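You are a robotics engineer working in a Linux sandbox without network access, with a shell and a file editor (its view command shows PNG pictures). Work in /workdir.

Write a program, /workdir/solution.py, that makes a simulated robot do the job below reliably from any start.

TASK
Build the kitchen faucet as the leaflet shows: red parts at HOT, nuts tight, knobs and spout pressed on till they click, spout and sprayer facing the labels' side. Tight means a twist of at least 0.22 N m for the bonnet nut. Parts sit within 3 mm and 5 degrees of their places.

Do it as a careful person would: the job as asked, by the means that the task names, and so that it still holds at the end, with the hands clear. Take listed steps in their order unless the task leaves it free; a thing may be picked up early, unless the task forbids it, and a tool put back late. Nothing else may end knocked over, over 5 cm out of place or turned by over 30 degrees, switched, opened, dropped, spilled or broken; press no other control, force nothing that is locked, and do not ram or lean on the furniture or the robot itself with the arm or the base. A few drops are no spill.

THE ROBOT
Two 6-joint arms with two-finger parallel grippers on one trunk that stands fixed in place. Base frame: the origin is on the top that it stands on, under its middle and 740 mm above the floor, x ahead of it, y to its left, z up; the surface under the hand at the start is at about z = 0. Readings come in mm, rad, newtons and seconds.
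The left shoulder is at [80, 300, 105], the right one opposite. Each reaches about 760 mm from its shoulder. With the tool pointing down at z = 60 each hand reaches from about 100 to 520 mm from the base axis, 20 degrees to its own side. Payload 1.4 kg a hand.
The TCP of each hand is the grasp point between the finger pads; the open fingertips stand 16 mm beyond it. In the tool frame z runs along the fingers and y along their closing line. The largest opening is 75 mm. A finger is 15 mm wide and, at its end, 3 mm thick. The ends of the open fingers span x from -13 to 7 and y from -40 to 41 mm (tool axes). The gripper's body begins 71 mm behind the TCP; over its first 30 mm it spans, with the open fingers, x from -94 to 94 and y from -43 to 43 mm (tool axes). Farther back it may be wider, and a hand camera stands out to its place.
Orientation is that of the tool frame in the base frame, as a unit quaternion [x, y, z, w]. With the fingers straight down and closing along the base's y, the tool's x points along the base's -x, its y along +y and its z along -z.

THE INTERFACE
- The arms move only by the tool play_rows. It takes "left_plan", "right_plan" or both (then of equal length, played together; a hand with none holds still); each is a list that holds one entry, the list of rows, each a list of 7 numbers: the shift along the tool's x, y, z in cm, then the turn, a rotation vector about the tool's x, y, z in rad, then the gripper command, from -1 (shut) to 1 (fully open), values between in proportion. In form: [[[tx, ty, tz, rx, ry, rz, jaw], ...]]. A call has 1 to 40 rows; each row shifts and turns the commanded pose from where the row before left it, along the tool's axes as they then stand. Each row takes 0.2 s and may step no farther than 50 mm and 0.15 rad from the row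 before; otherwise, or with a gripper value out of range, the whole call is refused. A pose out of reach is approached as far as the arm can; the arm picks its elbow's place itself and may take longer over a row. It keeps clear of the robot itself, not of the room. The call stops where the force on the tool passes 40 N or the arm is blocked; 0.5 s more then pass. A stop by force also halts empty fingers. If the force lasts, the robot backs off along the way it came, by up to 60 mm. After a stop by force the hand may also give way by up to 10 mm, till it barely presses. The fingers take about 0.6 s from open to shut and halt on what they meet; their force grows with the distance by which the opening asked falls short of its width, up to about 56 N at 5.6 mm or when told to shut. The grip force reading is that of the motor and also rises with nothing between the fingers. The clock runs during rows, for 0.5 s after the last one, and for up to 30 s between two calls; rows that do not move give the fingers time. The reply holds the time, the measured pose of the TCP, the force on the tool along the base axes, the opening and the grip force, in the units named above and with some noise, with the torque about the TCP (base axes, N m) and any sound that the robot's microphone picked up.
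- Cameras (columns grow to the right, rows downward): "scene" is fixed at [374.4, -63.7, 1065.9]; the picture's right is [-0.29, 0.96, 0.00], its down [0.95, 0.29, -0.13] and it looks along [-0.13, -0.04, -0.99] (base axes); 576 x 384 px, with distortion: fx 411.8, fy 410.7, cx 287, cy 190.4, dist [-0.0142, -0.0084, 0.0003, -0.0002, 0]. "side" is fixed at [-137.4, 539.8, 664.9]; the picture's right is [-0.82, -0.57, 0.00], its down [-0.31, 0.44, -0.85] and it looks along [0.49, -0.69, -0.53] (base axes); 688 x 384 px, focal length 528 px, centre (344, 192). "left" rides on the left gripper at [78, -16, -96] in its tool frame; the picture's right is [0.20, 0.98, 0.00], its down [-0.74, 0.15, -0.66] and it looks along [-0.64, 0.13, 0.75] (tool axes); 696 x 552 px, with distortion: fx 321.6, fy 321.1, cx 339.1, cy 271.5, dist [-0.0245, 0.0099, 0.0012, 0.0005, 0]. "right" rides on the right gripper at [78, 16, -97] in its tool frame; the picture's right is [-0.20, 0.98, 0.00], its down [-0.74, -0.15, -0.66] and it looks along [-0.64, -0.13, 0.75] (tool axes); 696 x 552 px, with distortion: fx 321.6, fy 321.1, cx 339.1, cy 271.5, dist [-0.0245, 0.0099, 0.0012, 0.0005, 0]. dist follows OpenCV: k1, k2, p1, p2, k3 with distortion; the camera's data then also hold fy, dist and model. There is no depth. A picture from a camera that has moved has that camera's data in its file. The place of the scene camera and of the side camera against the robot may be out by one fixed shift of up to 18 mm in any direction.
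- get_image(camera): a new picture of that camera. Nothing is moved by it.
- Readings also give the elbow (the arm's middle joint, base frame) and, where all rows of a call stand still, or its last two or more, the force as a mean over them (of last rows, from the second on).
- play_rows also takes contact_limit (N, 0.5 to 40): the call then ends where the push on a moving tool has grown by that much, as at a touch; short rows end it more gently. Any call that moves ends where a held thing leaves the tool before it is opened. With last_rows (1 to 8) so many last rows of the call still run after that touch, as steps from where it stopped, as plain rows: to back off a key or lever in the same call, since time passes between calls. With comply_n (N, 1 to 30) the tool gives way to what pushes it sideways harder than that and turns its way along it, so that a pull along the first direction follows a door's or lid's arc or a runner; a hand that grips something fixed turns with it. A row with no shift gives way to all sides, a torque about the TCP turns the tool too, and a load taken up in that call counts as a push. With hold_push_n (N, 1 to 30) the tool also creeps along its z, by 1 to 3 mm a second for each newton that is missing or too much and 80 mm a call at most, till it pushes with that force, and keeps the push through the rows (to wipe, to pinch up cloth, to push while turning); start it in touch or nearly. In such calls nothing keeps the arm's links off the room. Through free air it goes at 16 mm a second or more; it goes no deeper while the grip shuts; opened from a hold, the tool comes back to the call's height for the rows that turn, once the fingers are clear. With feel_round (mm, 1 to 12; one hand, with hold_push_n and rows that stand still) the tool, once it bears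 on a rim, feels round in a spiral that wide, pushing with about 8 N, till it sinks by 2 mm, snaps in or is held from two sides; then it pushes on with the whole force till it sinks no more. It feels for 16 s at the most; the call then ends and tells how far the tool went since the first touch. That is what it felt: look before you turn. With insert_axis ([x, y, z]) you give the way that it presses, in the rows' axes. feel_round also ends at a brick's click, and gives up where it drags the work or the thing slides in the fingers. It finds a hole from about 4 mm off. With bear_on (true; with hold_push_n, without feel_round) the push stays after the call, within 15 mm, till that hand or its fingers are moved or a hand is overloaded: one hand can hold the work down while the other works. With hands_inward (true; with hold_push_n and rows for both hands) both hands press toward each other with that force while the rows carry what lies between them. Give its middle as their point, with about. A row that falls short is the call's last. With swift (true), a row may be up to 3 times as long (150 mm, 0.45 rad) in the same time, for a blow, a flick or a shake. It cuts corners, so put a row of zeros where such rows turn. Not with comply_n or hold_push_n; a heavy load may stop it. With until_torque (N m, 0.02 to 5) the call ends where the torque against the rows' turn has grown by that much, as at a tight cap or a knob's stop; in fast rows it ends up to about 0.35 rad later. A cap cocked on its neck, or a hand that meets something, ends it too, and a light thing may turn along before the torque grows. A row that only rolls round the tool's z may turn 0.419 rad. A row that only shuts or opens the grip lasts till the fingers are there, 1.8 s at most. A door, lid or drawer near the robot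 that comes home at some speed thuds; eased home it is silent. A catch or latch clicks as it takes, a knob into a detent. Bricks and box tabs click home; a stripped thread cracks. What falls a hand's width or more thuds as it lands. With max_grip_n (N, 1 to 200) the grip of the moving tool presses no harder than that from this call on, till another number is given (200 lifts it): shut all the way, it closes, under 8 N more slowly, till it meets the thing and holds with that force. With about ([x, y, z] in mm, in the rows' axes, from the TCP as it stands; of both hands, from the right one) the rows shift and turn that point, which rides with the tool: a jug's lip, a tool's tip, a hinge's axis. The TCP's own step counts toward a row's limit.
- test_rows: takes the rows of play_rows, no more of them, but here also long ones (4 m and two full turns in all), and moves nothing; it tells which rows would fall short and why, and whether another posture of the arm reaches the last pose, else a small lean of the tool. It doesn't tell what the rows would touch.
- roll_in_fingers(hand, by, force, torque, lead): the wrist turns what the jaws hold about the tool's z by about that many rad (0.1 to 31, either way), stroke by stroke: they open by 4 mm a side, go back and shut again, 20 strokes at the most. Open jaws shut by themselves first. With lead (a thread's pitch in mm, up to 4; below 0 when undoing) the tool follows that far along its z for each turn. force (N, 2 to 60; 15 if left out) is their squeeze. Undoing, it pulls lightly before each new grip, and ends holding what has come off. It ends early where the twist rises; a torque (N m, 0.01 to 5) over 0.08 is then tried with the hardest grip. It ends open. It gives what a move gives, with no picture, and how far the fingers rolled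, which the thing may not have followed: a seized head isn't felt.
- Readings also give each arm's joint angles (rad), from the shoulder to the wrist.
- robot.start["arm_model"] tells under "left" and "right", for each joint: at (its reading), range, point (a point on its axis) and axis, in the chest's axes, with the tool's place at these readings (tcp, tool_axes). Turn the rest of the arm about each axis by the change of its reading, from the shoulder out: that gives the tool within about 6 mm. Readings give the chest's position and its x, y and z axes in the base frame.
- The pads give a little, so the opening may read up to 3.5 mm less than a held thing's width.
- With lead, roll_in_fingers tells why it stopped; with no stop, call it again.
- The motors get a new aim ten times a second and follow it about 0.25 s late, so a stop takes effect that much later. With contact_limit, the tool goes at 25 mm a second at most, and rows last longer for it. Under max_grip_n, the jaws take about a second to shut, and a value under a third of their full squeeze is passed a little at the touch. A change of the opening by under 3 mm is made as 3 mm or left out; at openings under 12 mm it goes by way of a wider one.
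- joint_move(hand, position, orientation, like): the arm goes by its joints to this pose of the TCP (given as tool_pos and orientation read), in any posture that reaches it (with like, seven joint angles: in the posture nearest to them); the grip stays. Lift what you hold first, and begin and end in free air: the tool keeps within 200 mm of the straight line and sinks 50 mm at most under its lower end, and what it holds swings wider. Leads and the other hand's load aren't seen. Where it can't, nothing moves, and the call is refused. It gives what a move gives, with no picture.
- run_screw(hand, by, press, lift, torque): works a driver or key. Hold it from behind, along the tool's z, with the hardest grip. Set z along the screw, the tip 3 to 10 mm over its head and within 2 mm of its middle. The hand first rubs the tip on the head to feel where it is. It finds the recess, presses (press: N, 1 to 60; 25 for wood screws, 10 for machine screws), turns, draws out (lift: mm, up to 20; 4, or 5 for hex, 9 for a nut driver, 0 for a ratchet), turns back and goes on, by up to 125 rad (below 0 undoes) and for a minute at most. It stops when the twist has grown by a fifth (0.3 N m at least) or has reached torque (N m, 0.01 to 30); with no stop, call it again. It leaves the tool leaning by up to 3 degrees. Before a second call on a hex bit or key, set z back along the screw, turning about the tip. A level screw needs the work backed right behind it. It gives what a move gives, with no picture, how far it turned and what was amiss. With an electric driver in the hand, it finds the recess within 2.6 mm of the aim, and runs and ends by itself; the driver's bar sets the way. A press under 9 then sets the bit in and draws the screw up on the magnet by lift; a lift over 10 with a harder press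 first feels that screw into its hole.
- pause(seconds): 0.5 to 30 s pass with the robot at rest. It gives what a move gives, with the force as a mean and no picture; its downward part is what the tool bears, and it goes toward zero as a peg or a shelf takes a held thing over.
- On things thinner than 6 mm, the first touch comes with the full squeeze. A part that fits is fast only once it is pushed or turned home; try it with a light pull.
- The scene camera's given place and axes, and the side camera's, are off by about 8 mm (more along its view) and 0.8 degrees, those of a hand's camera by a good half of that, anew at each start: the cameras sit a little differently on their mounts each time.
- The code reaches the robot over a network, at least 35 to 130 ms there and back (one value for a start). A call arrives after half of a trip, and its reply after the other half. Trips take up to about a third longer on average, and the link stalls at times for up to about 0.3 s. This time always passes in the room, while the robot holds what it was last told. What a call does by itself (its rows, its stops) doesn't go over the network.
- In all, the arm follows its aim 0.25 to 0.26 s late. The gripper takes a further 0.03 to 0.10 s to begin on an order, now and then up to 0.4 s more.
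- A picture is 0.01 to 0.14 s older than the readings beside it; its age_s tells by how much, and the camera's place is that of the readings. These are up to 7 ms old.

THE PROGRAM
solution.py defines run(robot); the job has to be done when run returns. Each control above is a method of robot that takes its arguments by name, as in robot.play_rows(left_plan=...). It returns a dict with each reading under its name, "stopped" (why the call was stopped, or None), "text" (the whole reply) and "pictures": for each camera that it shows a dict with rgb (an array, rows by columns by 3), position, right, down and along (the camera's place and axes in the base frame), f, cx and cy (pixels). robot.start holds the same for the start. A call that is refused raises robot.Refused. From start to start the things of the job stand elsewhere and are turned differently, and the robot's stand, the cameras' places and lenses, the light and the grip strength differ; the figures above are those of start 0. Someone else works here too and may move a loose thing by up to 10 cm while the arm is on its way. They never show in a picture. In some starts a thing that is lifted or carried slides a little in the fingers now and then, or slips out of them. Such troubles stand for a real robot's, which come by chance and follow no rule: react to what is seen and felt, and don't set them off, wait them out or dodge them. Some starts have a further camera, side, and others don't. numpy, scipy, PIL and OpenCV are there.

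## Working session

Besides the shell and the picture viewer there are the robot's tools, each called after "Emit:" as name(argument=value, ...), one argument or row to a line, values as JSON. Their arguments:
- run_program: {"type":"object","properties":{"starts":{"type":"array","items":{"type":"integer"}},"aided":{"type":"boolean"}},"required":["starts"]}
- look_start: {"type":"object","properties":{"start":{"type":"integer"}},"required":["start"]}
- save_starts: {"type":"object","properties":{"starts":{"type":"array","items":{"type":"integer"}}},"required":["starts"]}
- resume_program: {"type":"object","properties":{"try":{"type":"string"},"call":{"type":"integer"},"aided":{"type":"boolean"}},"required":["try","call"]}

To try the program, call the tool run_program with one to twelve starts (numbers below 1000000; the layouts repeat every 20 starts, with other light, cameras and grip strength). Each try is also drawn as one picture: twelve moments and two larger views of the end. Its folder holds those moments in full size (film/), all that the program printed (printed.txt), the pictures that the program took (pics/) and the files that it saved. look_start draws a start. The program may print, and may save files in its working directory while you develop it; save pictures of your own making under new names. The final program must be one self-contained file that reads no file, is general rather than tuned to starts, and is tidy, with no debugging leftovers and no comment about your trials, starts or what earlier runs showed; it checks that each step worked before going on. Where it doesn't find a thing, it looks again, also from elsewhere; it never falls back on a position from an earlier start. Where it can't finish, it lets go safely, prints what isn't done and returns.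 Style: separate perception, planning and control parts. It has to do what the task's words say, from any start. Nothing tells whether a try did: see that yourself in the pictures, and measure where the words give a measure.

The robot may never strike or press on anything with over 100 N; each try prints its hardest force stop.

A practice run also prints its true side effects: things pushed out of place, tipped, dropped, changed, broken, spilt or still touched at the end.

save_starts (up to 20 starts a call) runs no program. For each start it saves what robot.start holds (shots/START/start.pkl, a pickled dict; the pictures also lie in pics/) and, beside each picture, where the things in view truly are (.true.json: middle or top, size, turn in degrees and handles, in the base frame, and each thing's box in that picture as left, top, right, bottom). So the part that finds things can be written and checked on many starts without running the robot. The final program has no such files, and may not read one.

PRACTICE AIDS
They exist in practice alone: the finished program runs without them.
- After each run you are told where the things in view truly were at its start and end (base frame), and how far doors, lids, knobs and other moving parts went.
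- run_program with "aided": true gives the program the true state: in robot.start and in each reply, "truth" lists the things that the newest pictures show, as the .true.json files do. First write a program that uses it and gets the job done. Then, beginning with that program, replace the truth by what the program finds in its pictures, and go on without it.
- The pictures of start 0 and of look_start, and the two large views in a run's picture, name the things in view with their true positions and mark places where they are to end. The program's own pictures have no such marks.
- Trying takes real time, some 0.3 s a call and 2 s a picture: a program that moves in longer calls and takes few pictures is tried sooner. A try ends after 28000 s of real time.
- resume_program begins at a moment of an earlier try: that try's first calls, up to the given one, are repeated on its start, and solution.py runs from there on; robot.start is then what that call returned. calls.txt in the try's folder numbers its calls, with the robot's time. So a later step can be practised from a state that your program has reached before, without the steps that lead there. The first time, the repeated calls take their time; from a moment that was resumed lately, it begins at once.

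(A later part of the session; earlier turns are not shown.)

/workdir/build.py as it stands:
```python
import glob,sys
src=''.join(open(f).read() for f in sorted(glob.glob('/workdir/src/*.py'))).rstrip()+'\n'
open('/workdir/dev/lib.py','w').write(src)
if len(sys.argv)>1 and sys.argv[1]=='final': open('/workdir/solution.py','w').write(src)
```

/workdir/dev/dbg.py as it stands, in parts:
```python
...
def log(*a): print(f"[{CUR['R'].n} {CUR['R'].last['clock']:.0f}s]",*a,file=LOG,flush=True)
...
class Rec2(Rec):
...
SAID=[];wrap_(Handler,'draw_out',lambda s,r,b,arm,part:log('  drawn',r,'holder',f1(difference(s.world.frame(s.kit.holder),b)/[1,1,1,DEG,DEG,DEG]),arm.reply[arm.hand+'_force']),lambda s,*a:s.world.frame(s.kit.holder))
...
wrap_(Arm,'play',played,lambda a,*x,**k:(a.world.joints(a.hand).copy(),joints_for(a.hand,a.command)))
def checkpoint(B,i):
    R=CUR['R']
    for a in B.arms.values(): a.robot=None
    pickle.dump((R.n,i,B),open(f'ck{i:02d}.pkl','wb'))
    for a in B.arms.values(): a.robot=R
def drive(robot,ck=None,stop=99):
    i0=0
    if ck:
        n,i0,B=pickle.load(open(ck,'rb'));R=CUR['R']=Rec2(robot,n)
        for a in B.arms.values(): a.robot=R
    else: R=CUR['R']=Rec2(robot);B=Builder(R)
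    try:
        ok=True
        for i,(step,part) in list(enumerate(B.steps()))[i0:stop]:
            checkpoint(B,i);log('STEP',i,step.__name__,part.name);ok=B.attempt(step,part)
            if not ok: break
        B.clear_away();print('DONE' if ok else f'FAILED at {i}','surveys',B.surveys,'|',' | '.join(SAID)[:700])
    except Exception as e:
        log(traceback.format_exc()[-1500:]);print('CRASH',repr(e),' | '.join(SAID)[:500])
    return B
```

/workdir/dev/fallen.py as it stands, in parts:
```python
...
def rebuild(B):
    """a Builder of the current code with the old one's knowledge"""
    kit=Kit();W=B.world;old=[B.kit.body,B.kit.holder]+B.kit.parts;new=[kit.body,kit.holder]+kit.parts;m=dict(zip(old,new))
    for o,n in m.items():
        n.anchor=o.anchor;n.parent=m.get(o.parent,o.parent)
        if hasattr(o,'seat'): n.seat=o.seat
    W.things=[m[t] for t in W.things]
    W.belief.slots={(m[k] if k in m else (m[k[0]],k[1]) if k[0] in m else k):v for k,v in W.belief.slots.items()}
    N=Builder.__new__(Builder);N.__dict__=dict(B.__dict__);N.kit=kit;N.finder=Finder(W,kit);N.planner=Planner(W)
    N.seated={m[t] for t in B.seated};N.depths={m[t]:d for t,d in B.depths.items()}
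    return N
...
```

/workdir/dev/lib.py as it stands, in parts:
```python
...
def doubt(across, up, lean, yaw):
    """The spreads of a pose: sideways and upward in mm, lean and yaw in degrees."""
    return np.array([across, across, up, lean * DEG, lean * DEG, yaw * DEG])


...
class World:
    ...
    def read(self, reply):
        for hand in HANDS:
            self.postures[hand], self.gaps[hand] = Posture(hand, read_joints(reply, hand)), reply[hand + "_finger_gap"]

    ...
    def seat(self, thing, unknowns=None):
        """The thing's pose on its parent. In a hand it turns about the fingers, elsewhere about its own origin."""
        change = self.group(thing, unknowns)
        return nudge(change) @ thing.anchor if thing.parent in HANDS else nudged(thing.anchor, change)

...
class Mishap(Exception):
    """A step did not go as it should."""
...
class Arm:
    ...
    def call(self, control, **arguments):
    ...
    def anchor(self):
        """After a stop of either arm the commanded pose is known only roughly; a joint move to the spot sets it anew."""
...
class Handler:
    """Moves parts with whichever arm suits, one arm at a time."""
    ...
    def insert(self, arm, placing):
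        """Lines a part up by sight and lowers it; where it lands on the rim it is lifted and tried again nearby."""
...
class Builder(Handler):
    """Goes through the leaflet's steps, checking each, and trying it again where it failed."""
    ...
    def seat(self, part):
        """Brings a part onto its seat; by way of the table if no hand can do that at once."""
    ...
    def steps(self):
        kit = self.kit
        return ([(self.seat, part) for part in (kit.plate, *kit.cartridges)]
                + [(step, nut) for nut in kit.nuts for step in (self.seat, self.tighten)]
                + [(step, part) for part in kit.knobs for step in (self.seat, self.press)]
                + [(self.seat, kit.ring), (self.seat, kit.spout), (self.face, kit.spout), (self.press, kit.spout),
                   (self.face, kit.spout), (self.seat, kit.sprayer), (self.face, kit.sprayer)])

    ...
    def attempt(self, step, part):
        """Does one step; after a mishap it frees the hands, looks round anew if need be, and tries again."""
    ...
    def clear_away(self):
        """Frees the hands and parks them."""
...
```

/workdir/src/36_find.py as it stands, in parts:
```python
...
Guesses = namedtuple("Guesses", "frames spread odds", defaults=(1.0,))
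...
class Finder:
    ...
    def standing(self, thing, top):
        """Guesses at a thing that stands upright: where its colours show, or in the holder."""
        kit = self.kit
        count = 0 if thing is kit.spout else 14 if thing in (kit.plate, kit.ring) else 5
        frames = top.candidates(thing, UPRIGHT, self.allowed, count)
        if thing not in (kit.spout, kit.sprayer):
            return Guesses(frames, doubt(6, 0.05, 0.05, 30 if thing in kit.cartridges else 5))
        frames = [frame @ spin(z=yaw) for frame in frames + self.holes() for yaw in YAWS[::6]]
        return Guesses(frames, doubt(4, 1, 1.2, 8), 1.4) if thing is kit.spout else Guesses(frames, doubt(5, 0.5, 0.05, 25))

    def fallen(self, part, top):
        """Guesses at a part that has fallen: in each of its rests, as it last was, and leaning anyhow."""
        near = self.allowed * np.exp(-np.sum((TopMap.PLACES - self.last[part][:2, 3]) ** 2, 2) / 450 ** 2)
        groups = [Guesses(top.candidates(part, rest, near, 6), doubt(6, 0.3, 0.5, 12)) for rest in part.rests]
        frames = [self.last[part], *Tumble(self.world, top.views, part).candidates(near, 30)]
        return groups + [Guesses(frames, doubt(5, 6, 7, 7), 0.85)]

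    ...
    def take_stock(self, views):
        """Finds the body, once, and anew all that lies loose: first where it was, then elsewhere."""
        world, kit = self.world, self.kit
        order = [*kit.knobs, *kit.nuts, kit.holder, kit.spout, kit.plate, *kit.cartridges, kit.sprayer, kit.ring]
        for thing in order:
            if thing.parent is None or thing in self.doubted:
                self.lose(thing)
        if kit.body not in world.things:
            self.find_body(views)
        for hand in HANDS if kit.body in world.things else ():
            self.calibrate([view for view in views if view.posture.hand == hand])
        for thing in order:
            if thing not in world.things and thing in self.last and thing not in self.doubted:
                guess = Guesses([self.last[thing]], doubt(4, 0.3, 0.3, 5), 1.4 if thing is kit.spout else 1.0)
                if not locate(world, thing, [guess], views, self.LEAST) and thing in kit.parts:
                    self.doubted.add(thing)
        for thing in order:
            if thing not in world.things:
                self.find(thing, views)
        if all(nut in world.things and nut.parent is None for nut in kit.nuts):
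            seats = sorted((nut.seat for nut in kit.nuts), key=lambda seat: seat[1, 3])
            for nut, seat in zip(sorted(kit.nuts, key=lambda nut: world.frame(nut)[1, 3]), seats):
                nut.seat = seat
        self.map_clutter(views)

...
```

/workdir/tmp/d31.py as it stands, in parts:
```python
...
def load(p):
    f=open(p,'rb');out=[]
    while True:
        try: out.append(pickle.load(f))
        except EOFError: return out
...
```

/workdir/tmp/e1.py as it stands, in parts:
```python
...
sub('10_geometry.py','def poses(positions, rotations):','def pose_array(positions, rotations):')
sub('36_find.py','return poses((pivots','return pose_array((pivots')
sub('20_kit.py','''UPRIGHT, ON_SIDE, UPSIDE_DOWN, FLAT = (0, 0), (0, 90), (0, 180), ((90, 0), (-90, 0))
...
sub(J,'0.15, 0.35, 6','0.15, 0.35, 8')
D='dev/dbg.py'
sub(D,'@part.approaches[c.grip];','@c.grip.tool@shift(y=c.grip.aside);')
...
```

View /workdir/tmp/a.png

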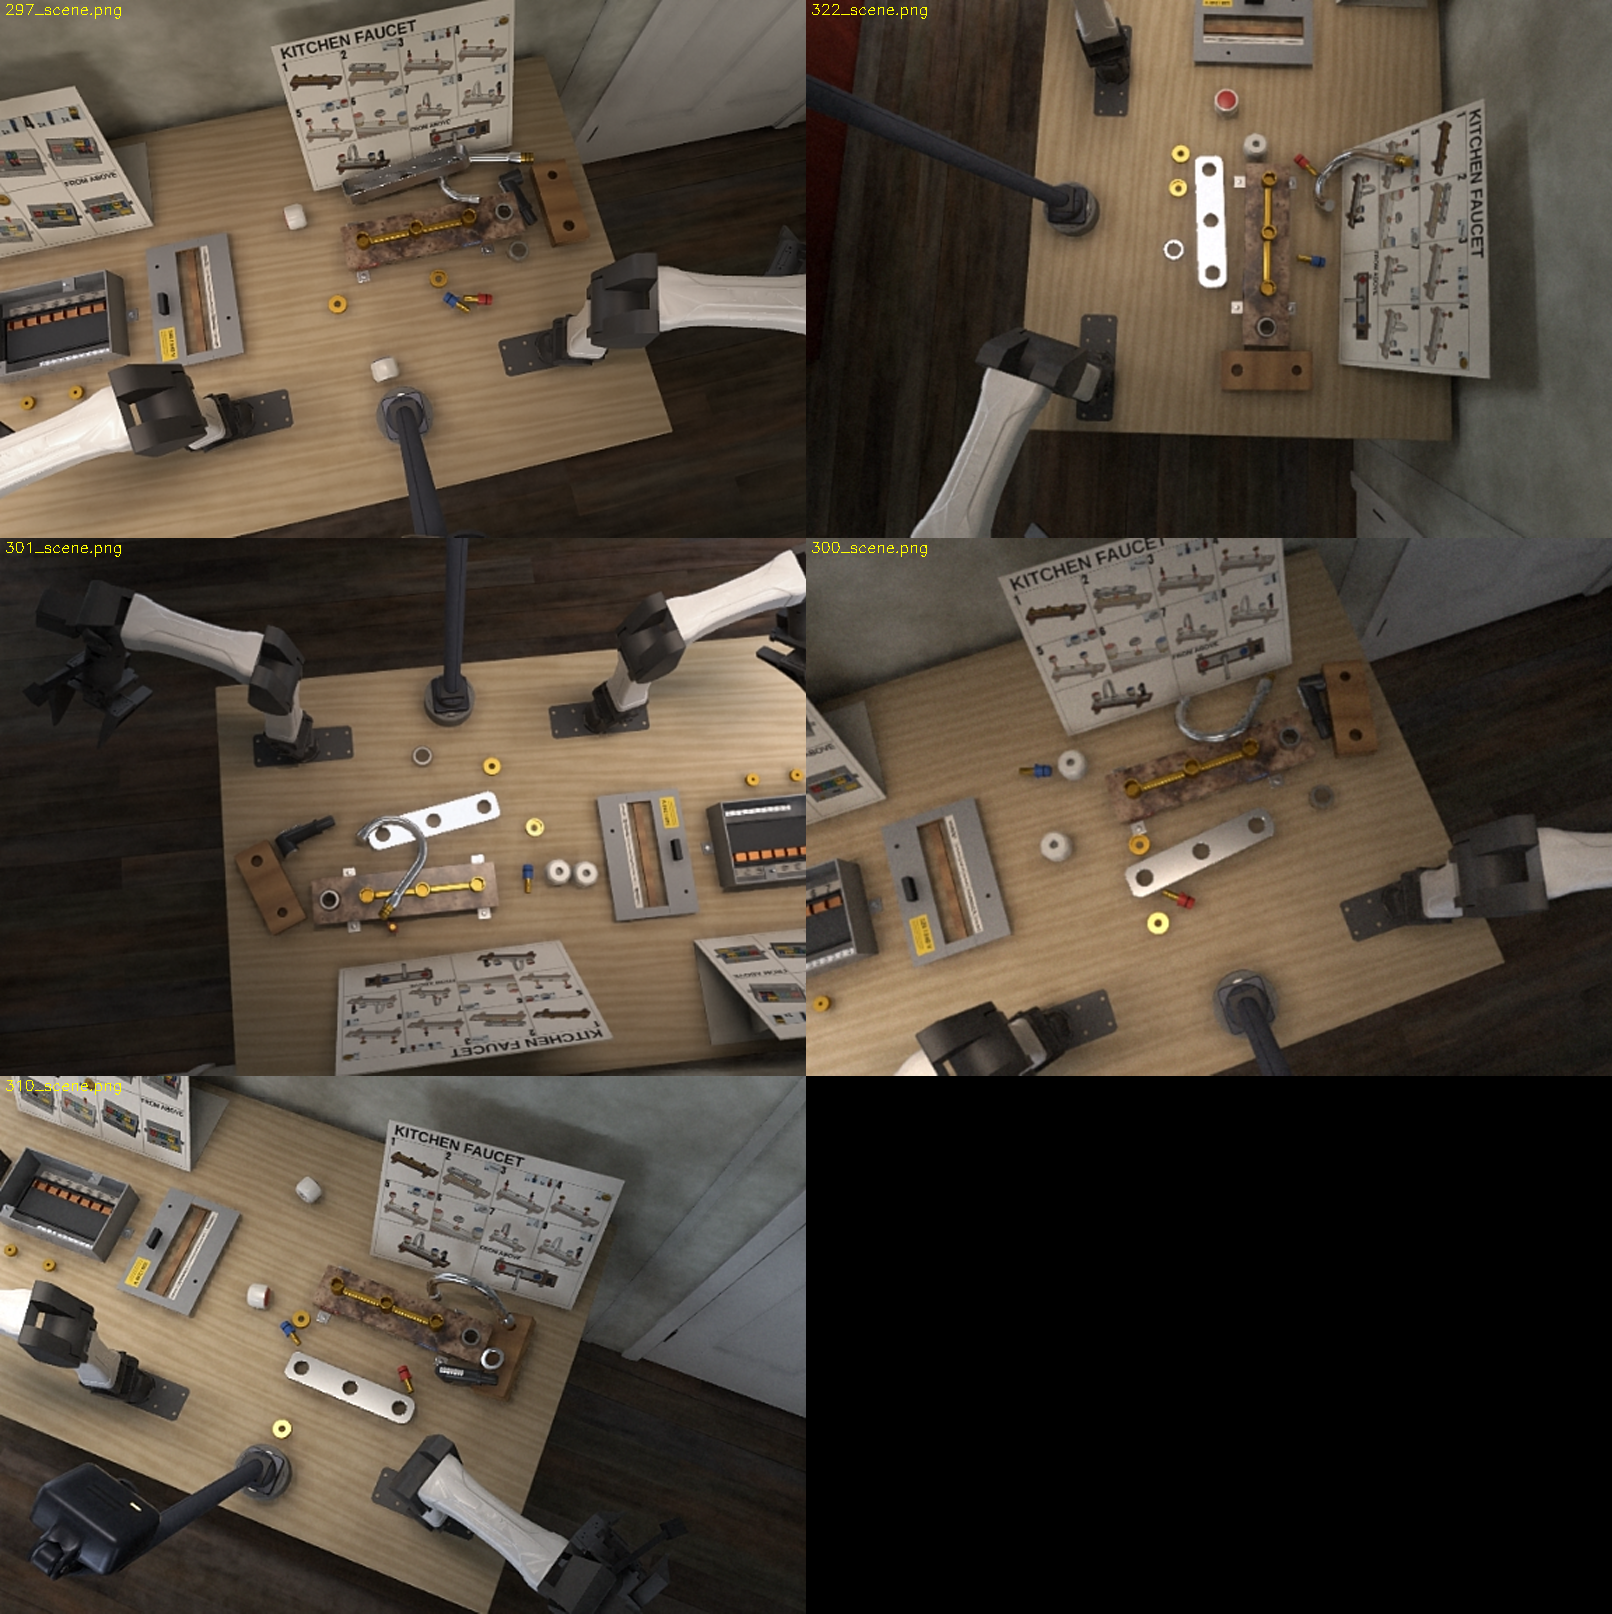

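```bash
cd /workdir && python3 - <<'E'
import sys;sys.path.insert(0,'dev');from ed import sub
sub('36_find.py',"""        return Guesses(frames, doubt(4, 1, 1.2, 8), 1.4) if thing is kit.spout else Guesses(frames, doubt(5, 0.5, 0.05, 25))
""","""        return Guesses(frames, doubt(4, 1, 1.2, 8) if thing is kit.spout else doubt(5, 0.5, 0.05, 25), self.odds(thing))

    def odds(self, thing):
        \"\"\"The spout's chrome shows weak edges; less will do while it is known to stand in the holder.\"\"\"
        return 1.4 if thing is self.kit.spout and thing not in self.doubted else 1.0
""")
sub('36_find.py',"1.4 if thing is kit.spout else 1.0)","self.odds(thing))")
s=open('dev/dbg.py').read()
a=s.index('def drive(')
s=s[:a]+'''DROPS=set()
_sd=Handler.set_down
def leaky(B,arm,part,goals):
    """practice: let the part go early on its way, once"""
    if part in DROPS:
        DROPS.discard(part);R=CUR['R']
        class Leak:
            Refused=R.Refused
            def joint_move(s,**a): return R.joint_move(**a)
            def play_rows(s,**a):
                rows=a[arm.hand+'_plan'][0];n=int(CUR['rng'].integers(0,max(1,min(10,len(rows)-3))));arm.robot=R
                arm.opening=min(part.width+9,75);log('DROP',part.name,'row',n,'of',len(rows));del rows[n+3:]
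                for r in rows[n:]: r[6]=2*arm.opening/75-1
                arm.call(R.play_rows,**a);arm.adrift=True;arm.anchor();raise Mishap('practice drop')
        arm.robot=Leak()
    return _sd(B,arm,part,goals)
Handler.set_down=leaky
def drive(robot,ck=None,stop=99,drops=(),only=None,seed=0):
    i0=0
    if ck:
        from fallen import rebuild
        n,i0,B=pickle.load(open(ck,'rb'));R=CUR['R']=Rec2(robot,n);B=rebuild(B)
        for a in B.arms.values(): a.robot=R
    else: R=CUR['R']=Rec2(robot);B=Builder(R)
    CUR['rng']=np.random.default_rng(seed+int(os.getcwd().split('start')[-1].split('_')[0]));steps=B.steps();failed=[]
    DROPS.update(steps[i][1] for i in drops)
    try:
        for i,(step,part) in list(enumerate(steps))[i0:stop]:
            if only and i not in only or any(abs(part.seat[1,3]-steps[j][1].seat[1,3])<1 and (j>0 and j!=11) for j in failed): continue
            checkpoint(B,i);log('STEP',i,step.__name__,part.name)
            if not B.attempt(step,part):
                failed.append(i)
                if not drops: break
                B.clear_away()
        B.clear_away();print(f'FAILED at {failed}' if failed else 'DONE','surveys',B.surveys,'|',' | '.join(x for x in SAID if 'practice' not in x)[:900])
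    except Exception as e:
        log(traceback.format_exc()[-1500:]);print('CRASH',repr(e),' | '.join(SAID)[:500])
    return B
'''
open('dev/dbg.py','w').write(s)
sub('dev/fallen.py',"N.seated={m[t]","N.holder_failed=False\n    if hasattr(B.finder,'doubted'): N.finder.doubted={m[t] for t in B.finder.doubted};N.finder.last={m[t]:f for t,f in B.finder.last.items()}\n    N.seated={m[t]")
sub('dev/dbg.py',"def checkpoint(B,i):\n    R=CUR['R']","def checkpoint(B,i):\n    R=CUR['R'];B.planner.shunned=[]")
E
python3 build.py; cat > solution.py <<'E'
import sys
sys.path.insert(0,'/workdir/dev')
from dbg import *
def run(robot): drive(robot,drops=(1,2,3,5,7,9,11,12,16))
E
cat tmp/devsol.py
```

```text
import sys; sys.path.insert(0,'/workdir/dev')
from dbg import *
def run(robot):
    drive(robot)
```

Emit:
run_program(
  starts=[316,317,318],
)

```text
start 316: the program ran to its end; ended at 3358 s after 1299 calls; force stops 0; side effects: faucet sprayer on the floor; picture: runs/037_start316/film.png
truly, at the start (base frame, mm): deck plate middle [269.0, -14.0, 13.0], turned -85.0 degrees; red cartridge middle [487.0, 204.0, 27.0], turned 49.0 degrees; blue cartridge middle [469.0, -78.0, 27.0], turned 135.0 degrees; spout ring middle [138.0, -119.0, 8.0], turned -131.0 degrees; side sprayer middle [353.0, -392.0, 60.0], turned -104.0 degrees; bonnet nut middle [148.0, 104.0, 6.0], turned 104.0 degrees; red knob middle [427.0, 138.0, 19.0], turned -155.0 degrees; bonnet nut middle [140.0, 169.0, 6.0], turned 5.0 degrees; blue knob middle [459.0, 260.0, 19.0], turned 0.0 degrees; spout middle [433.0, -233.0, 101.0], turned -178.0 degrees; parts holder middle [380.0, -295.0, 15.0], turned -88.0 degrees; panel cover middle [345.0, 395.0, 30.0], turned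 -180.0 degrees; cover rest middle [345.0, 395.0, 9.0], turned -90.0 degrees; faucet leaflet middle [614.0, -75.0, 133.0], turned -90.0 degrees; panel leaflet middle [614.0, 670.0, 133.0], turned -90.0 degrees
truly, at the end (base frame, mm): deck plate middle [374.0, -44.0, 58.0], turned -90.0 degrees; red cartridge middle [447.0, 230.0, 10.0], turned 43.0 degrees; spout ring middle [375.0, -46.0, 78.0], turned -66.0 degrees; side sprayer middle [273.0, -301.0, -724.0], turned 132.0 degrees; bonnet nut middle [375.0, -147.0, 77.0], turned 94.0 degrees; red knob middle [419.0, 149.0, 19.0], turned -158.0 degrees; bonnet nut middle [140.0, 169.0, 6.0], turned 5.0 degrees; blue knob middle [375.0, -146.0, 107.0], turned -101.0 degrees; spout middle [316.0, -46.0, 149.0], turned -89.0 degrees; panel cover middle [345.0, 395.0, 30.0], turned -180.0 degrees
FAILED at [1, 16] surveys 18 | seat red cartridge: the red cartridge is not where it was | seat red cartridge: no hand gets at the red cartridge | seat red cartridge: no hand gets at the red cartridge | seat red cartridge: no hand gets at the red cartridge | seat red cartridge: no hand gets at the red cartridge | seat red cartridge: no hand gets at the red cartridge | seat red cartridge: no hand gets at the red cartridge | seat spout: the spout does not go into its place | seat spout: the spout can't be set down as it is held | seat spout: stopped in row 5 (left hand): the held thing left the tool; the commanded pose is now the measured | seat side sprayer: there is no free way | seat side sprayer: there is no free way | seat side sprayer: there is no free way | seat side sprayer: there is no free way | seat side sprayer: there is no free way | seat side sprayer: there is no free way | seat side sprayer: there is no f

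start 317: the program ran to its end; ended at 2958 s after 1292 calls; force stops 0; side effects: none; picture: runs/037_start317/film.png
truly, at the start (base frame, mm): deck plate middle [239.0, -55.0, 13.0], turned -83.0 degrees; red cartridge middle [436.0, -156.0, 27.0], turned 39.0 degrees; blue cartridge middle [289.0, 164.0, 27.0], turned -165.0 degrees; spout ring middle [106.0, -60.0, 8.0], turned -143.0 degrees; side sprayer middle [245.0, -402.0, 60.0], turned 75.0 degrees; bonnet nut middle [142.0, 80.0, 6.0], turned -174.0 degrees; red knob middle [424.0, 111.0, 19.0], turned 96.0 degrees; bonnet nut middle [273.0, 220.0, 6.0], turned -133.0 degrees; blue knob middle [465.0, 206.0, 19.0], turned 87.0 degrees; spout middle [365.0, -303.0, 100.0], turned -158.0 degrees; panel cover middle [345.0, 345.0, 30.0], turned -180.0 degrees; cover rest middle [345.0, 345.0, 9.0], turned -90.0 degrees; parts holder middle [337.0, -380.0, 15.0], turned -68.0 degrees; faucet leaflet middle [593.0, -51.0, 133.0], turned -88.0 degrees; panel leaflet middle [614.0, 620.0, 133.0], turned -90.0 degrees
truly, at the end (base frame, mm): deck plate middle [375.0, -95.0, 58.0], turned -90.0 degrees; blue cartridge middle [375.0, -197.0, 80.0], turned 89.0 degrees; spout ring middle [375.0, -95.0, 78.0], turned 133.0 degrees; side sprayer middle [369.0, -267.0, 89.0], turned -90.0 degrees; bonnet nut middle [375.0, -197.0, 77.0], turned -59.0 degrees; red knob middle [375.0, 7.0, 107.0], turned -159.0 degrees; bonnet nut middle [375.0, 7.0, 77.0], turned -135.0 degrees; blue knob middle [375.0, -197.0, 107.0], turned 84.0 degrees; spout middle [316.0, -95.0, 149.0], turned -90.0 degrees; panel cover middle [345.0, 346.0, 30.0], turned 180.0 degrees; cover rest middle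 [345.0, 345.0, 9.0], turned -90.0 degrees
DONE surveys 13 | seat red cartridge: a pose is out of reach | seat red cartridge: the red cartridge is stuck, or slid in the fingers | seat bonnet nut: the bonnet nut is not where it was

start 318: the program ran to its end; ended at 3494 s after 1473 calls; force stops 0; side effects: none; picture: runs/037_start318/film.png
truly, at the start (base frame, mm): deck plate middle [243.0, -18.0, 13.0], turned -93.0 degrees; red cartridge middle [135.0, -16.0, 27.0], turned 85.0 degrees; blue cartridge middle [464.0, 169.0, 27.0], turned 87.0 degrees; spout ring middle [223.0, -268.0, 8.0], turned -79.0 degrees; side sprayer middle [305.0, -335.0, 60.0], turned 50.0 degrees; bonnet nut middle [164.0, 101.0, 6.0], turned -128.0 degrees; red knob middle [397.0, 141.0, 19.0], turned 57.0 degrees; bonnet nut middle [214.0, 184.0, 6.0], turned -17.0 degrees; blue knob middle [408.0, 258.0, 19.0], turned 153.0 degrees; spout middle [468.0, -297.0, 101.0], turned 168.0 degrees; panel cover middle [345.0, 395.0, 30.0], turned -180.0 degrees; cover rest middle [345.0, 395.0, 9.0], turned -90.0 degrees; parts holder middle [402.0, -345.0, 15.0], turned -102.0 degrees; faucet leaflet middle [614.0, -75.0, 133.0], turned -90.0 degrees; panel leaflet middle [614.0, 670.0, 133.0], turned -90.0 degrees
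truly, at the end (base frame, mm): deck plate middle [376.0, -45.0, 58.0], turned -90.0 degrees; red cartridge middle [375.0, 56.0, 80.0], turned 88.0 degrees; blue cartridge middle [375.0, -146.0, 80.0], turned -92.0 degrees; spout ring middle [375.0, -45.0, 78.0], turned -154.0 degrees; side sprayer middle [370.0, -217.0, 89.0], turned -90.0 degrees; bonnet nut middle [375.0, -147.0, 77.0], turned 144.0 degrees; red knob middle [375.0, -146.0, 107.0], turned -169.0 degrees; bonnet nut middle [375.0, 57.0, 77.0], turned 98.0 degrees; blue knob middle [166.0, 120.0, 23.0], turned 89.0 degrees; spout middle [316.0, -46.0, 149.0], turned -89.0 degrees; panel cover middle [345.0, 395.0, 30.0], turned -180.0 degrees; cover rest middle [345.0, 395.0, 9.0], turned -90.0 degrees
FAILED at [7] surveys 19 | seat red knob: the red knob is not where it was | seat red knob: the red knob is not where it was | seat red knob: the red knob is not where it was | seat red knob: the red knob is not where it was | seat red knob: the red knob is not where it was | seat red knob: the red knob is not where it was | seat red knob: the red knob is not where it was
```

```bash
cd /workdir
grep -E "STEP|DROP|!!|find|plan|reached|down " runs/037_start318/log.txt | sed -n '/STEP 7/,/STEP 11/p' | cut -c1-170 | head -90
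```

```text
[563 1242s] STEP 7 seat red knob
[573 1271s]  reached red knob left cost 0.5 pitch 20 head -90 lean 20 [0.0 1.9 24.8] goal None miss [-0.5 0.2 0.4]
[576 1274s] DROP red knob row 2 of 13
[578 1277s] !! seat red knob: practice drop
[614 1331s]   find red knob 0.56 [317.3 183.4 17.8] tilt 180 9s
[617 1354s]   find red knob 0.57 [317.8 183.2 17.8] tilt 180 9s
[619 1370s]   find red knob 0.6 [316.7 183.3 17.9] tilt 180 10s
[619 1370s]   plan red knob -> body left inf 0s
[619 1370s]   plan red knob -> table right 3.6 1s
[619 1370s]   plan red knob -> table right 3.6 1s
[624 1409s] !! seat red knob: the red knob is not where it was
[659 1463s]   find red knob 0.56 [318.3 183.5 17.8] tilt 180 8s
[662 1485s]   find red knob 0.61 [318.1 183.2 17.8] tilt 180 9s
[664 1500s]   find red knob 0.61 [317.8 183.4 17.9] tilt 180 10s
[664 1500s]   plan red knob -> body left inf 0s
[664 1500s]   plan red knob -> table right 3.5 1s
[664 1500s]   plan red knob -> table right 3.5 1s
[669 1544s] !! seat red knob: the red knob is not where it was
[706 1603s]   find red knob 0.57 [317.9 183.2 17.7] tilt 180 9s
[709 1627s]   find red knob 0.58 [317.9 183.2 17.8] tilt 180 10s
[711 1645s]   find red knob 0.6 [317.7 183.1 17.9] tilt 180 10s
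[711 1645s]   plan red knob -> body left inf 0s
[711 1645s]   plan red knob -> table right 3.6 1s
[711 1645s]   plan red knob -> table right 3.6 1s
[716 1685s] !! seat red knob: the red knob is not where it was
[751 1739s]   find red knob 0.57 [318.2 183.5 17.8] tilt 180 10s
[755 1765s]   find red knob 0.6 [318.1 183.2 17.8] tilt 180 11s
[757 1782s]   find red knob 0.6 [317.7 183.2 17.8] tilt 180 11s
[757 1782s]   plan red knob -> body left inf 0s
[757 1782s]   plan red knob -> table right 3.6 1s
[757 1782s]   plan red knob -> table right 3.6 1s
[762 1822s] !! seat red knob: the red knob is not where it was
[799 1881s]   find red knob 0.56 [317.9 182.6 17.7] tilt 180 9s
[802 1905s]   find red knob 0.56 [318.0 182.8 17.8] tilt 180 10s
[804 1922s]   find red knob 0.6 [317.5 182.5 17.8] tilt 180 11s
[804 1922s]   plan red knob -> body left inf 0s
[804 1922s]   plan red knob -> table left 3.6 1s
[804 1922s]   plan red knob -> table left 3.6 1s
[806 1951s]   plan red knob -> table left 3.4 2s
[809 1955s] !! seat red knob: the red knob is not where it was
[844 2004s]   find red knob 0.55 [318.1 183.1 17.8] tilt 180 8s
[848 2030s]   find red knob 0.6 [318.1 182.8 17.8] tilt 180 9s
[850 2046s]   find red knob 0.62 [317.9 183.1 17.8] tilt 180 9s
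[850 2046s]   plan red knob -> body left inf 0s
[850 2046s]   plan red knob -> table right 3.5 1s
[850 2046s]   plan red knob -> table right 3.5 2s
[855 2088s] !! seat red knob: the red knob is not where it was
[892 2147s]   find red knob 0.58 [318.1 183.0 17.7] tilt 180 8s
[895 2171s]   find red knob 0.57 [318.1 182.9 17.8] tilt 180 9s
[897 2186s]   find red knob 0.6 [317.6 182.6 17.8] tilt 180 10s
[897 2186s]   plan red knob -> body left inf 0s
[897 2186s]   plan red knob -> table right 3.5 1s
[897 2186s]   plan red knob -> table right 3.5 1s
[902 2225s] !! seat red knob: the red knob is not where it was
[904 2241s] STEP 9 seat blue knob
[912 2255s]  reached blue knob left cost 0.9 pitch 38 head 60 lean 38 [-1.8 -3.0 24.1] goal None miss [0.2 0.6 0.5]
[915 2258s] DROP blue knob row 9 of 26
[917 2263s] !! seat blue knob: practice drop
[952 2311s]   find red knob 0.58 [336.5 144.6 17.7] tilt 180 10s
[952 2311s]   find blue knob 0.56 [315.6 186.4 17.8] tilt 180 12s
[955 2341s]   find blue knob 0.61 [315.5 186.3 17.8] tilt 180 12s
[957 2356s]   find blue knob 0.61 [315.2 186.5 17.8] tilt 180 13s
[957 2356s]   plan blue knob -> body left inf 0s
[957 2356s]   plan blue knob -> table left 3.9 1s
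[957 2356s]   plan blue knob -> table left 3.9 1s
[959 2380s]   plan blue knob -> table left 3.8 1s
[963 2385s]  reached blue knob left cost 3.8 pitch 48 head -44 lean -132 [3.0 3.0 12.5] goal None miss [-1.0 -0.1 -1.0]
[972 2399s]   down blue knob [192.5 12.5 23.8] tilt 90 is 90 pitch 42
[1009 2458s]   find red knob 0.75 [180.3 -0.2 23.6] tilt 90 8s
[1009 2458s]   find blue knob 0.55 [336.6 144.3 17.7] tilt 180 10s
[1013 2494s]   find blue knob 0.57 [336.8 144.0 17.7] tilt 180 11s
[1015 2510s]   find blue knob 0.59 [337.2 144.3 17.7] tilt 180 11s
[1015 2510s]   plan blue knob -> body left inf 1s
[1015 2510s]   plan blue knob -> table left 3.5 1s
[1015 2510s]   plan blue knob -> table left 3.5 2s
[1017 2537s]   plan blue knob -> table left 3.4 1s
[1022 2545s]  reached blue knob left cost 3.4 pitch 48 head -73 lean -132 [1.1 4.1 12.5] goal None miss [0.7 -0.5 0.2]
[1030 2559s]   down blue knob [142.4 120.0 23.8] tilt 90 is 88 pitch 44
[1066 2608s]   find red knob 0.79 [166.5 117.8 23.7] tilt 90 8s
[1066 2608s]   find blue knob 0.65 [180.0 -0.4 23.7] tilt 90 8s
[1070 2641s]   find blue knob 0.65 [180.3 -0.0 23.6] tilt 90 10s
[1076 2674s]   find blue knob 0.67 [180.1 -0.5 23.7] tilt 90 11s
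[1076 2674s]   plan blue knob -> body left 2.2 0s
[1076 2674s]   plan blue knob -> body left 2.2 0s
[1082 2711s]   plan blue knob -> body left 2.2 0s
[1086 2716s]  reached blue knob left cost 2.2 pitch 36 head -135 lean 54 [-4.6 0.0 22.1] goal None miss [-1.1 0.4 1.0]
[1118 2764s]   down blue knob [376.4 -148.5 90.0] tilt 0 is 0 pitch 56
[1123 2769s] STEP 10 press blue knob
[1134 2798s]  reached blue knob right cost 0.1 pitch 10 head 58 lean 10 [0.3 -1.0 24.5] goal None miss [0.7 0.1 -1.4]
[1145 2810s] STEP 11 seat spout ring
```

```bash
cd /workdir && grep -E "STEP|DROP|!!|find|plan|reached|down " runs/037_start316/log.txt | sed -n '/STEP 1 /,/STEP 2/p' | cut -c1-170 | head -40; grep -E "STEP|DROP|!!|find|plan|reached|down |RIM|enter|tight|MISS" runs/037_start316/log.txt | sed -n '/STEP 12 /,$p' | cut -c1-170 | head -90
```

```text
[58 117s] STEP 1 seat red cartridge
[69 149s]  reached red cartridge left cost 0.5 pitch 20 head -39 lean 20 [2.3 -0.0 49.8] goal None miss [-0.7 0.8 -1.5]
[72 152s] DROP red cartridge row 0 of 11
[74 155s] !! seat red cartridge: practice drop
[109 204s]   find red cartridge 0.64 [441.3 227.2 9.8] tilt 90 13s
[112 226s]   find red cartridge 0.62 [441.2 227.0 9.7] tilt 90 11s
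[114 239s]   find red cartridge 0.6 [441.3 226.9 9.8] tilt 90 9s
[114 239s]   plan red cartridge -> body left inf 0s
[114 239s]   plan red cartridge -> table left 10.5 0s
[114 239s]   plan red cartridge -> table left 10.5 0s
[116 259s]   plan red cartridge -> table left 10.2 0s
[121 265s]  reached red cartridge left cost 10.2 pitch 39 head -49 lean -54 [-9.9 2.7 54.1] goal None miss [-1.0 1.1 0.6]
[133 279s] !! seat red cartridge: the red cartridge is not where it was
[169 336s]   find red cartridge 0.64 [448.3 233.2 9.7] tilt 90 7s
[172 359s]   find red cartridge 0.61 [448.1 232.8 9.7] tilt 90 8s
[174 373s]   find red cartridge 0.52 [448.6 232.2 9.7] tilt 90 9s
[174 373s]   plan red cartridge -> body left inf 0s
[174 373s]   plan red cartridge -> table left inf 0s
[174 373s]   plan red cartridge -> body left inf 0s
[174 373s] !! seat red cartridge: no hand gets at the red cartridge
[209 441s]   plan red cartridge -> body left inf 0s
[209 441s]   plan red cartridge -> table left inf 0s
[209 441s]   plan red cartridge -> body left inf 0s
[209 441s] !! seat red cartridge: no hand gets at the red cartridge
[211 454s]   plan red cartridge -> body left inf 0s
[211 454s]   plan red cartridge -> table left inf 0s
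[211 454s]   plan red cartridge -> body left inf 0s
[211 454s] !! seat red cartridge: no hand gets at the red cartridge
[213 461s]   plan red cartridge -> body left inf 0s
[213 461s]   plan red cartridge -> table left inf 0s
[213 461s]   plan red cartridge -> body left inf 0s
[213 461s] !! seat red cartridge: no hand gets at the red cartridge
[215 469s]   plan red cartridge -> body left inf 0s
[215 469s]   plan red cartridge -> table left inf 0s
[215 469s]   plan red cartridge -> body left inf 0s
[215 469s] !! seat red cartridge: no hand gets at the red cartridge
[217 476s]   plan red cartridge -> body left inf 0s
[217 476s]   plan red cartridge -> table left inf 0s
[217 476s]   plan red cartridge -> body left inf 0s
[217 476s] !! seat red cartridge: no hand gets at the red cartridge
[720 1581s] STEP 12 seat spout
[732 1611s]  reached spout right cost 3.4 pitch 29 head 81 lean 29 [-7.3 -0.4 149.5] goal None miss [1.0 -0.2 -1.6]
[737 1624s] DROP spout row 9 of 15
[739 1630s] !! seat spout: practice drop
[773 1683s]   find spout 0.47 [512.7 76.0 12.7] tilt 90 14s
[776 1711s]   find spout 0.46 [512.8 76.1 12.3] tilt 90 15s
[780 1746s]   find spout 0.49 [513.4 75.8 11.8] tilt 91 23s
[780 1746s]   plan spout -> body left 9.1 2s
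[780 1746s]   plan spout -> table left 8.7 2s
[780 1746s]   plan spout -> body left 9.1 2s
[785 1797s]   plan spout -> body left 9.0 2s
[792 1809s]  reached spout left cost 9.0 pitch 22 head -58 lean -70 [0.0 9.1 100.0] goal None miss [-0.3 0.2 -0.4]
[818 1850s] !! seat spout: the spout does not go into its place
[818 1850s] !! seat spout: the spout can't be set down as it is held
[822 1863s]   down spout [293.6 -18.9 13.2] tilt 90 is 90 pitch 19
[828 1868s]   plan spout -> body left 4.7 2s
[828 1868s]   plan spout -> body left 4.7 2s
[830 1876s]   plan spout -> body left 5.7 2s
[832 1884s]   plan spout -> body left 5.5 2s
[838 1894s]  reached spout left cost 5.5 pitch 22 head 180 lean 70 [0.0 9.1 75.0] goal None miss [0.3 -0.6 1.2]
[842 1900s] !! seat spout: stopped in row 5 (left hand): the held thing left the tool; the commanded pose is now the measured one
[880 1957s]   find spout 0.54 [200.3 35.9 12.1] tilt 91 16s
[883 1988s]   find spout 0.47 [200.7 35.3 12.8] tilt 90 15s
[887 2022s]   find spout 0.48 [201.6 36.4 11.4] tilt 91 14s
[887 2022s]   plan spout -> body left 4.8 2s
[887 2022s]   plan spout -> body left 4.8 2s
[889 2045s]   plan spout -> body right 5.8 2s
[894 2069s]   plan spout -> body right 5.7 2s
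[899 2077s]  reached spout right cost 5.7 pitch 21 head -179 lean 70 [0.0 9.1 75.0] goal None miss [0.5 1.3 -0.1]
[920 2113s]   entered spout [0.6 1.2 1.0] -> [0.1 0.2 1.3]
[920 2113s]   down spout [376.3 -44.4 55.5] tilt 0 is 1 pitch 74
[930 2125s] STEP 13 face spout
[939 2140s]  reached spout right cost 1.3 pitch 31 head 60 lean 30 [-2.9 0.0 136.1] goal -1.0470062842003696 miss [-0.3 0.8 -1.4]
[947 2150s] STEP 14 press spout
[955 2160s]  reached spout right cost 0.8 pitch 32 head -0 lean 30 [-2.9 0.0 136.1] goal None miss [0.0 0.2 -1.6]
[967 2174s] STEP 15 face spout
[967 2174s] STEP 16 seat side sprayer
[975 2189s]  reached side sprayer right cost 0.1 pitch 20 head -14 lean 20 [-1.3 0.0 99.8] goal None miss [-1.7 -0.5 -0.6]
[980 2204s] DROP side sprayer row 2 of 7
[982 2208s] !! seat side sprayer: practice drop
[1017 2260s]   find side sprayer 0.0 11s
[1017 2260s] MISSING ['side sprayer']
[1020 2284s]   find side sprayer 0.0 12s
[1022 2302s]   find side sprayer 0.0 19s
[1024 2322s]   find side sprayer 0.0 16s
[1026 2341s]   find side sprayer 0.0 19s
[1027 2365s]   tight l [40, -10] spout@11
[1027 2365s] !! seat side sprayer: there is no free way
[1063 2426s]   find side sprayer 0.0 12s
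[1063 2426s] MISSING ['side sprayer']
[1066 2453s]   find side sprayer 0.0 12s
[1068 2471s]   find side sprayer 0.0 21s
[1070 2492s]   find side sprayer 0.0 19s
[1072 2512s]   find side sprayer 0.0 14s
[1073 2536s]   tight l [40, -10] spout@11
[1073 2536s] !! seat side sprayer: there is no free way
[1107 2591s]   find side sprayer 0.0 12s
[1107 2591s] MISSING ['side sprayer']
[1110 2616s]   find side sprayer 0.0 13s
[1112 2635s]   find side sprayer 0.0 15s
[1114 2656s]   find side sprayer 0.0 13s
[1116 2675s]   find side sprayer 0.0 13s
[1117 2698s]   tight l [40, -10] spout@11
[1117 2698s] !! seat side sprayer: there is no free way
[1153 2760s]   find side sprayer 0.0 13s
[1153 2760s] MISSING ['side sprayer']
[1156 2786s]   find side sprayer 0.0 12s
[1158 2804s]   find side sprayer 0.0 14s
[1160 2824s]   find side sprayer 0.0 14s
[1162 2843s]   find side sprayer 0.0 14s
[1163 2867s]   tight l [40, -10] spout@11
[1163 2867s] !! seat side sprayer: there is no free way
[1198 2924s]   find side sprayer 0.0 12s
[1198 2924s] MISSING ['side sprayer']
[1201 2948s]   find side sprayer 0.0 12s
[1203 2966s]   find side sprayer 0.0 13s
[1205 2985s]   find side sprayer 0.0 13s
[1207 3004s]   find side sprayer 0.0 12s
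[1208 3027s]   tight l [40, -10] spout@11
[1208 3027s] !! seat side sprayer: there is no free way
[1244 3089s]   find side sprayer 0.0 12s
[1244 3089s] MISSING ['side sprayer']
[1247 3115s]   find side sprayer 0.0 12s
[1249 3132s]   find side sprayer 0.0 13s
[1251 3152s]   find side sprayer 0.0 13s
[1253 3171s]   find side sprayer 0.0 13s
[1254 3194s]   tight l [40, -10] spout@11
[1254 3194s] !! seat side sprayer: there is no free way
[1288 3249s]   find side sprayer 0.0 12s
[1288 3249s] MISSING ['side sprayer']
```

```bash
cd /workdir && ./lg 037_start318 617 625 s w; ./lg 037_start318 805 810 s w; ./lg 037_start316 114 134 s w;  ./lg 037_start316 792 819 s w; ./crop 3 0.75 350 250 1050 850 037_start318 621 624 809 037_start316 123 128 133
```

```text
617 see bod .75 0.8/0.2; pla .64 0.0/0.0; kno .88 0.9/0.1
617 find red knob 0.57 [317.8 183.2 17.8] tilt 180 9s
619 see l kno .90 1.6/0.1
619 find red knob 0.6 [316.7 183.3 17.9] tilt 180 10s
619 plan red knob -> body left inf 0s
619 plan red knob -> table right 3.6 1s
619 plan red knob -> table right 3.6 1s
624 see r kno .85 2.5/0.2; kno .35 1.0/0.0; kno .36 1.1/0.1
624 !! seat red knob: the red knob is not where it was
806 see bod .72 1.7/0.2; pla .71 0.0/0.0; nut .84 0.1/0.0; kno .67 0.1/0.1; kno .43 0.4/0.0; kno .42 0.5/0.1
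806 plan red knob -> table left 3.4 2s
809 see l kno .68 0.3/0.1; kno .31 0.3/0.0; kno .32 0.3/0.0
809 !! seat red knob: the red knob is not where it was
114 see l kno .82 1.7/0.1; kno .77 0.5/0.1
114 find red cartridge 0.6 [441.3 226.9 9.8] tilt 90 9s
114 plan red cartridge -> body left inf 0s
114 plan red cartridge -> table left 10.5 0s
114 plan red cartridge -> table left 10.5 0s
116 see l kno .64 1.3/0.1; kno .64 1.3/0.1; car .71 1.2/0.2; car .71 1.2/0.3
116 plan red cartridge -> table left 10.2 0s
119 see l kno .62 0.6/0.1; kno .64 0.3/0.1; car .77 0.4/0.1; car .78 0.4/0.2
121 felt [-1.0 1.1 0.6] [-0.0 0.1 0.1] F [-3.1, 0.9, 5.6]
121 reached red cartridge left cost 10.2 pitch 39 head -49 lean -54 [-9.9 2.7 54.1] goal None miss [-1.0 1.1 0.6]
122 gap 10.1 58.9
122 way_out [-5.0 -8.7 0.0]
126 see l car .57 0.7/0.6; car .71 1.9/2.0; car .79 0.5/0.5; kno .65 0.9/0.2; kno .59 2.3/0.8
127 >> row 11 (left): touch
128 >> row 2 (left): touch
128 felt [1.2 -0.7 26.1] [-61.5 47.5 -0.2] F [0.3, -0.2, 0.4]
133 see l kno .47 1.6/1.7; car .37 4.0/1.6; car .19 5.4/14.5
133 !! seat red cartridge: the red cartridge is not where it was
792 felt [-0.3 0.2 -0.4] [0.1 -0.1 0.1] F [-1.6, 0.1, 1.0]
792 reached spout left cost 9.0 pitch 22 head -58 lean -70 [0.0 9.1 100.0] goal None miss [-0.3 0.2 -0.4]
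793 gap 18.0 58.8
793 way_out [20.0 0.0 0.0]
799 see spo .62 5.4/3.6; spo .61 5.4/3.7; bod .79 1.4/0.2; pla .52 0.0/0.0
801 see spo .36 1.8/0.6; spo .68 2.9/5.5; bod .68 1.0/0.1
808 see spo .74 0.2/0.1; spo .74 0.3/0.2; bod .69 1.0/0.2; pla .92 0.1/0.0; kno .96 0.3/0.1
813 see spo .75 0.1/0.0; spo .75 0.1/0.0; bod .69 1.1/0.1; pla .92 0.1/0.0; kno .95 0.1/0.0
818 !! seat spout: the spout does not go into its place
818 !! seat spout: the spout can't be set down as it is held
```

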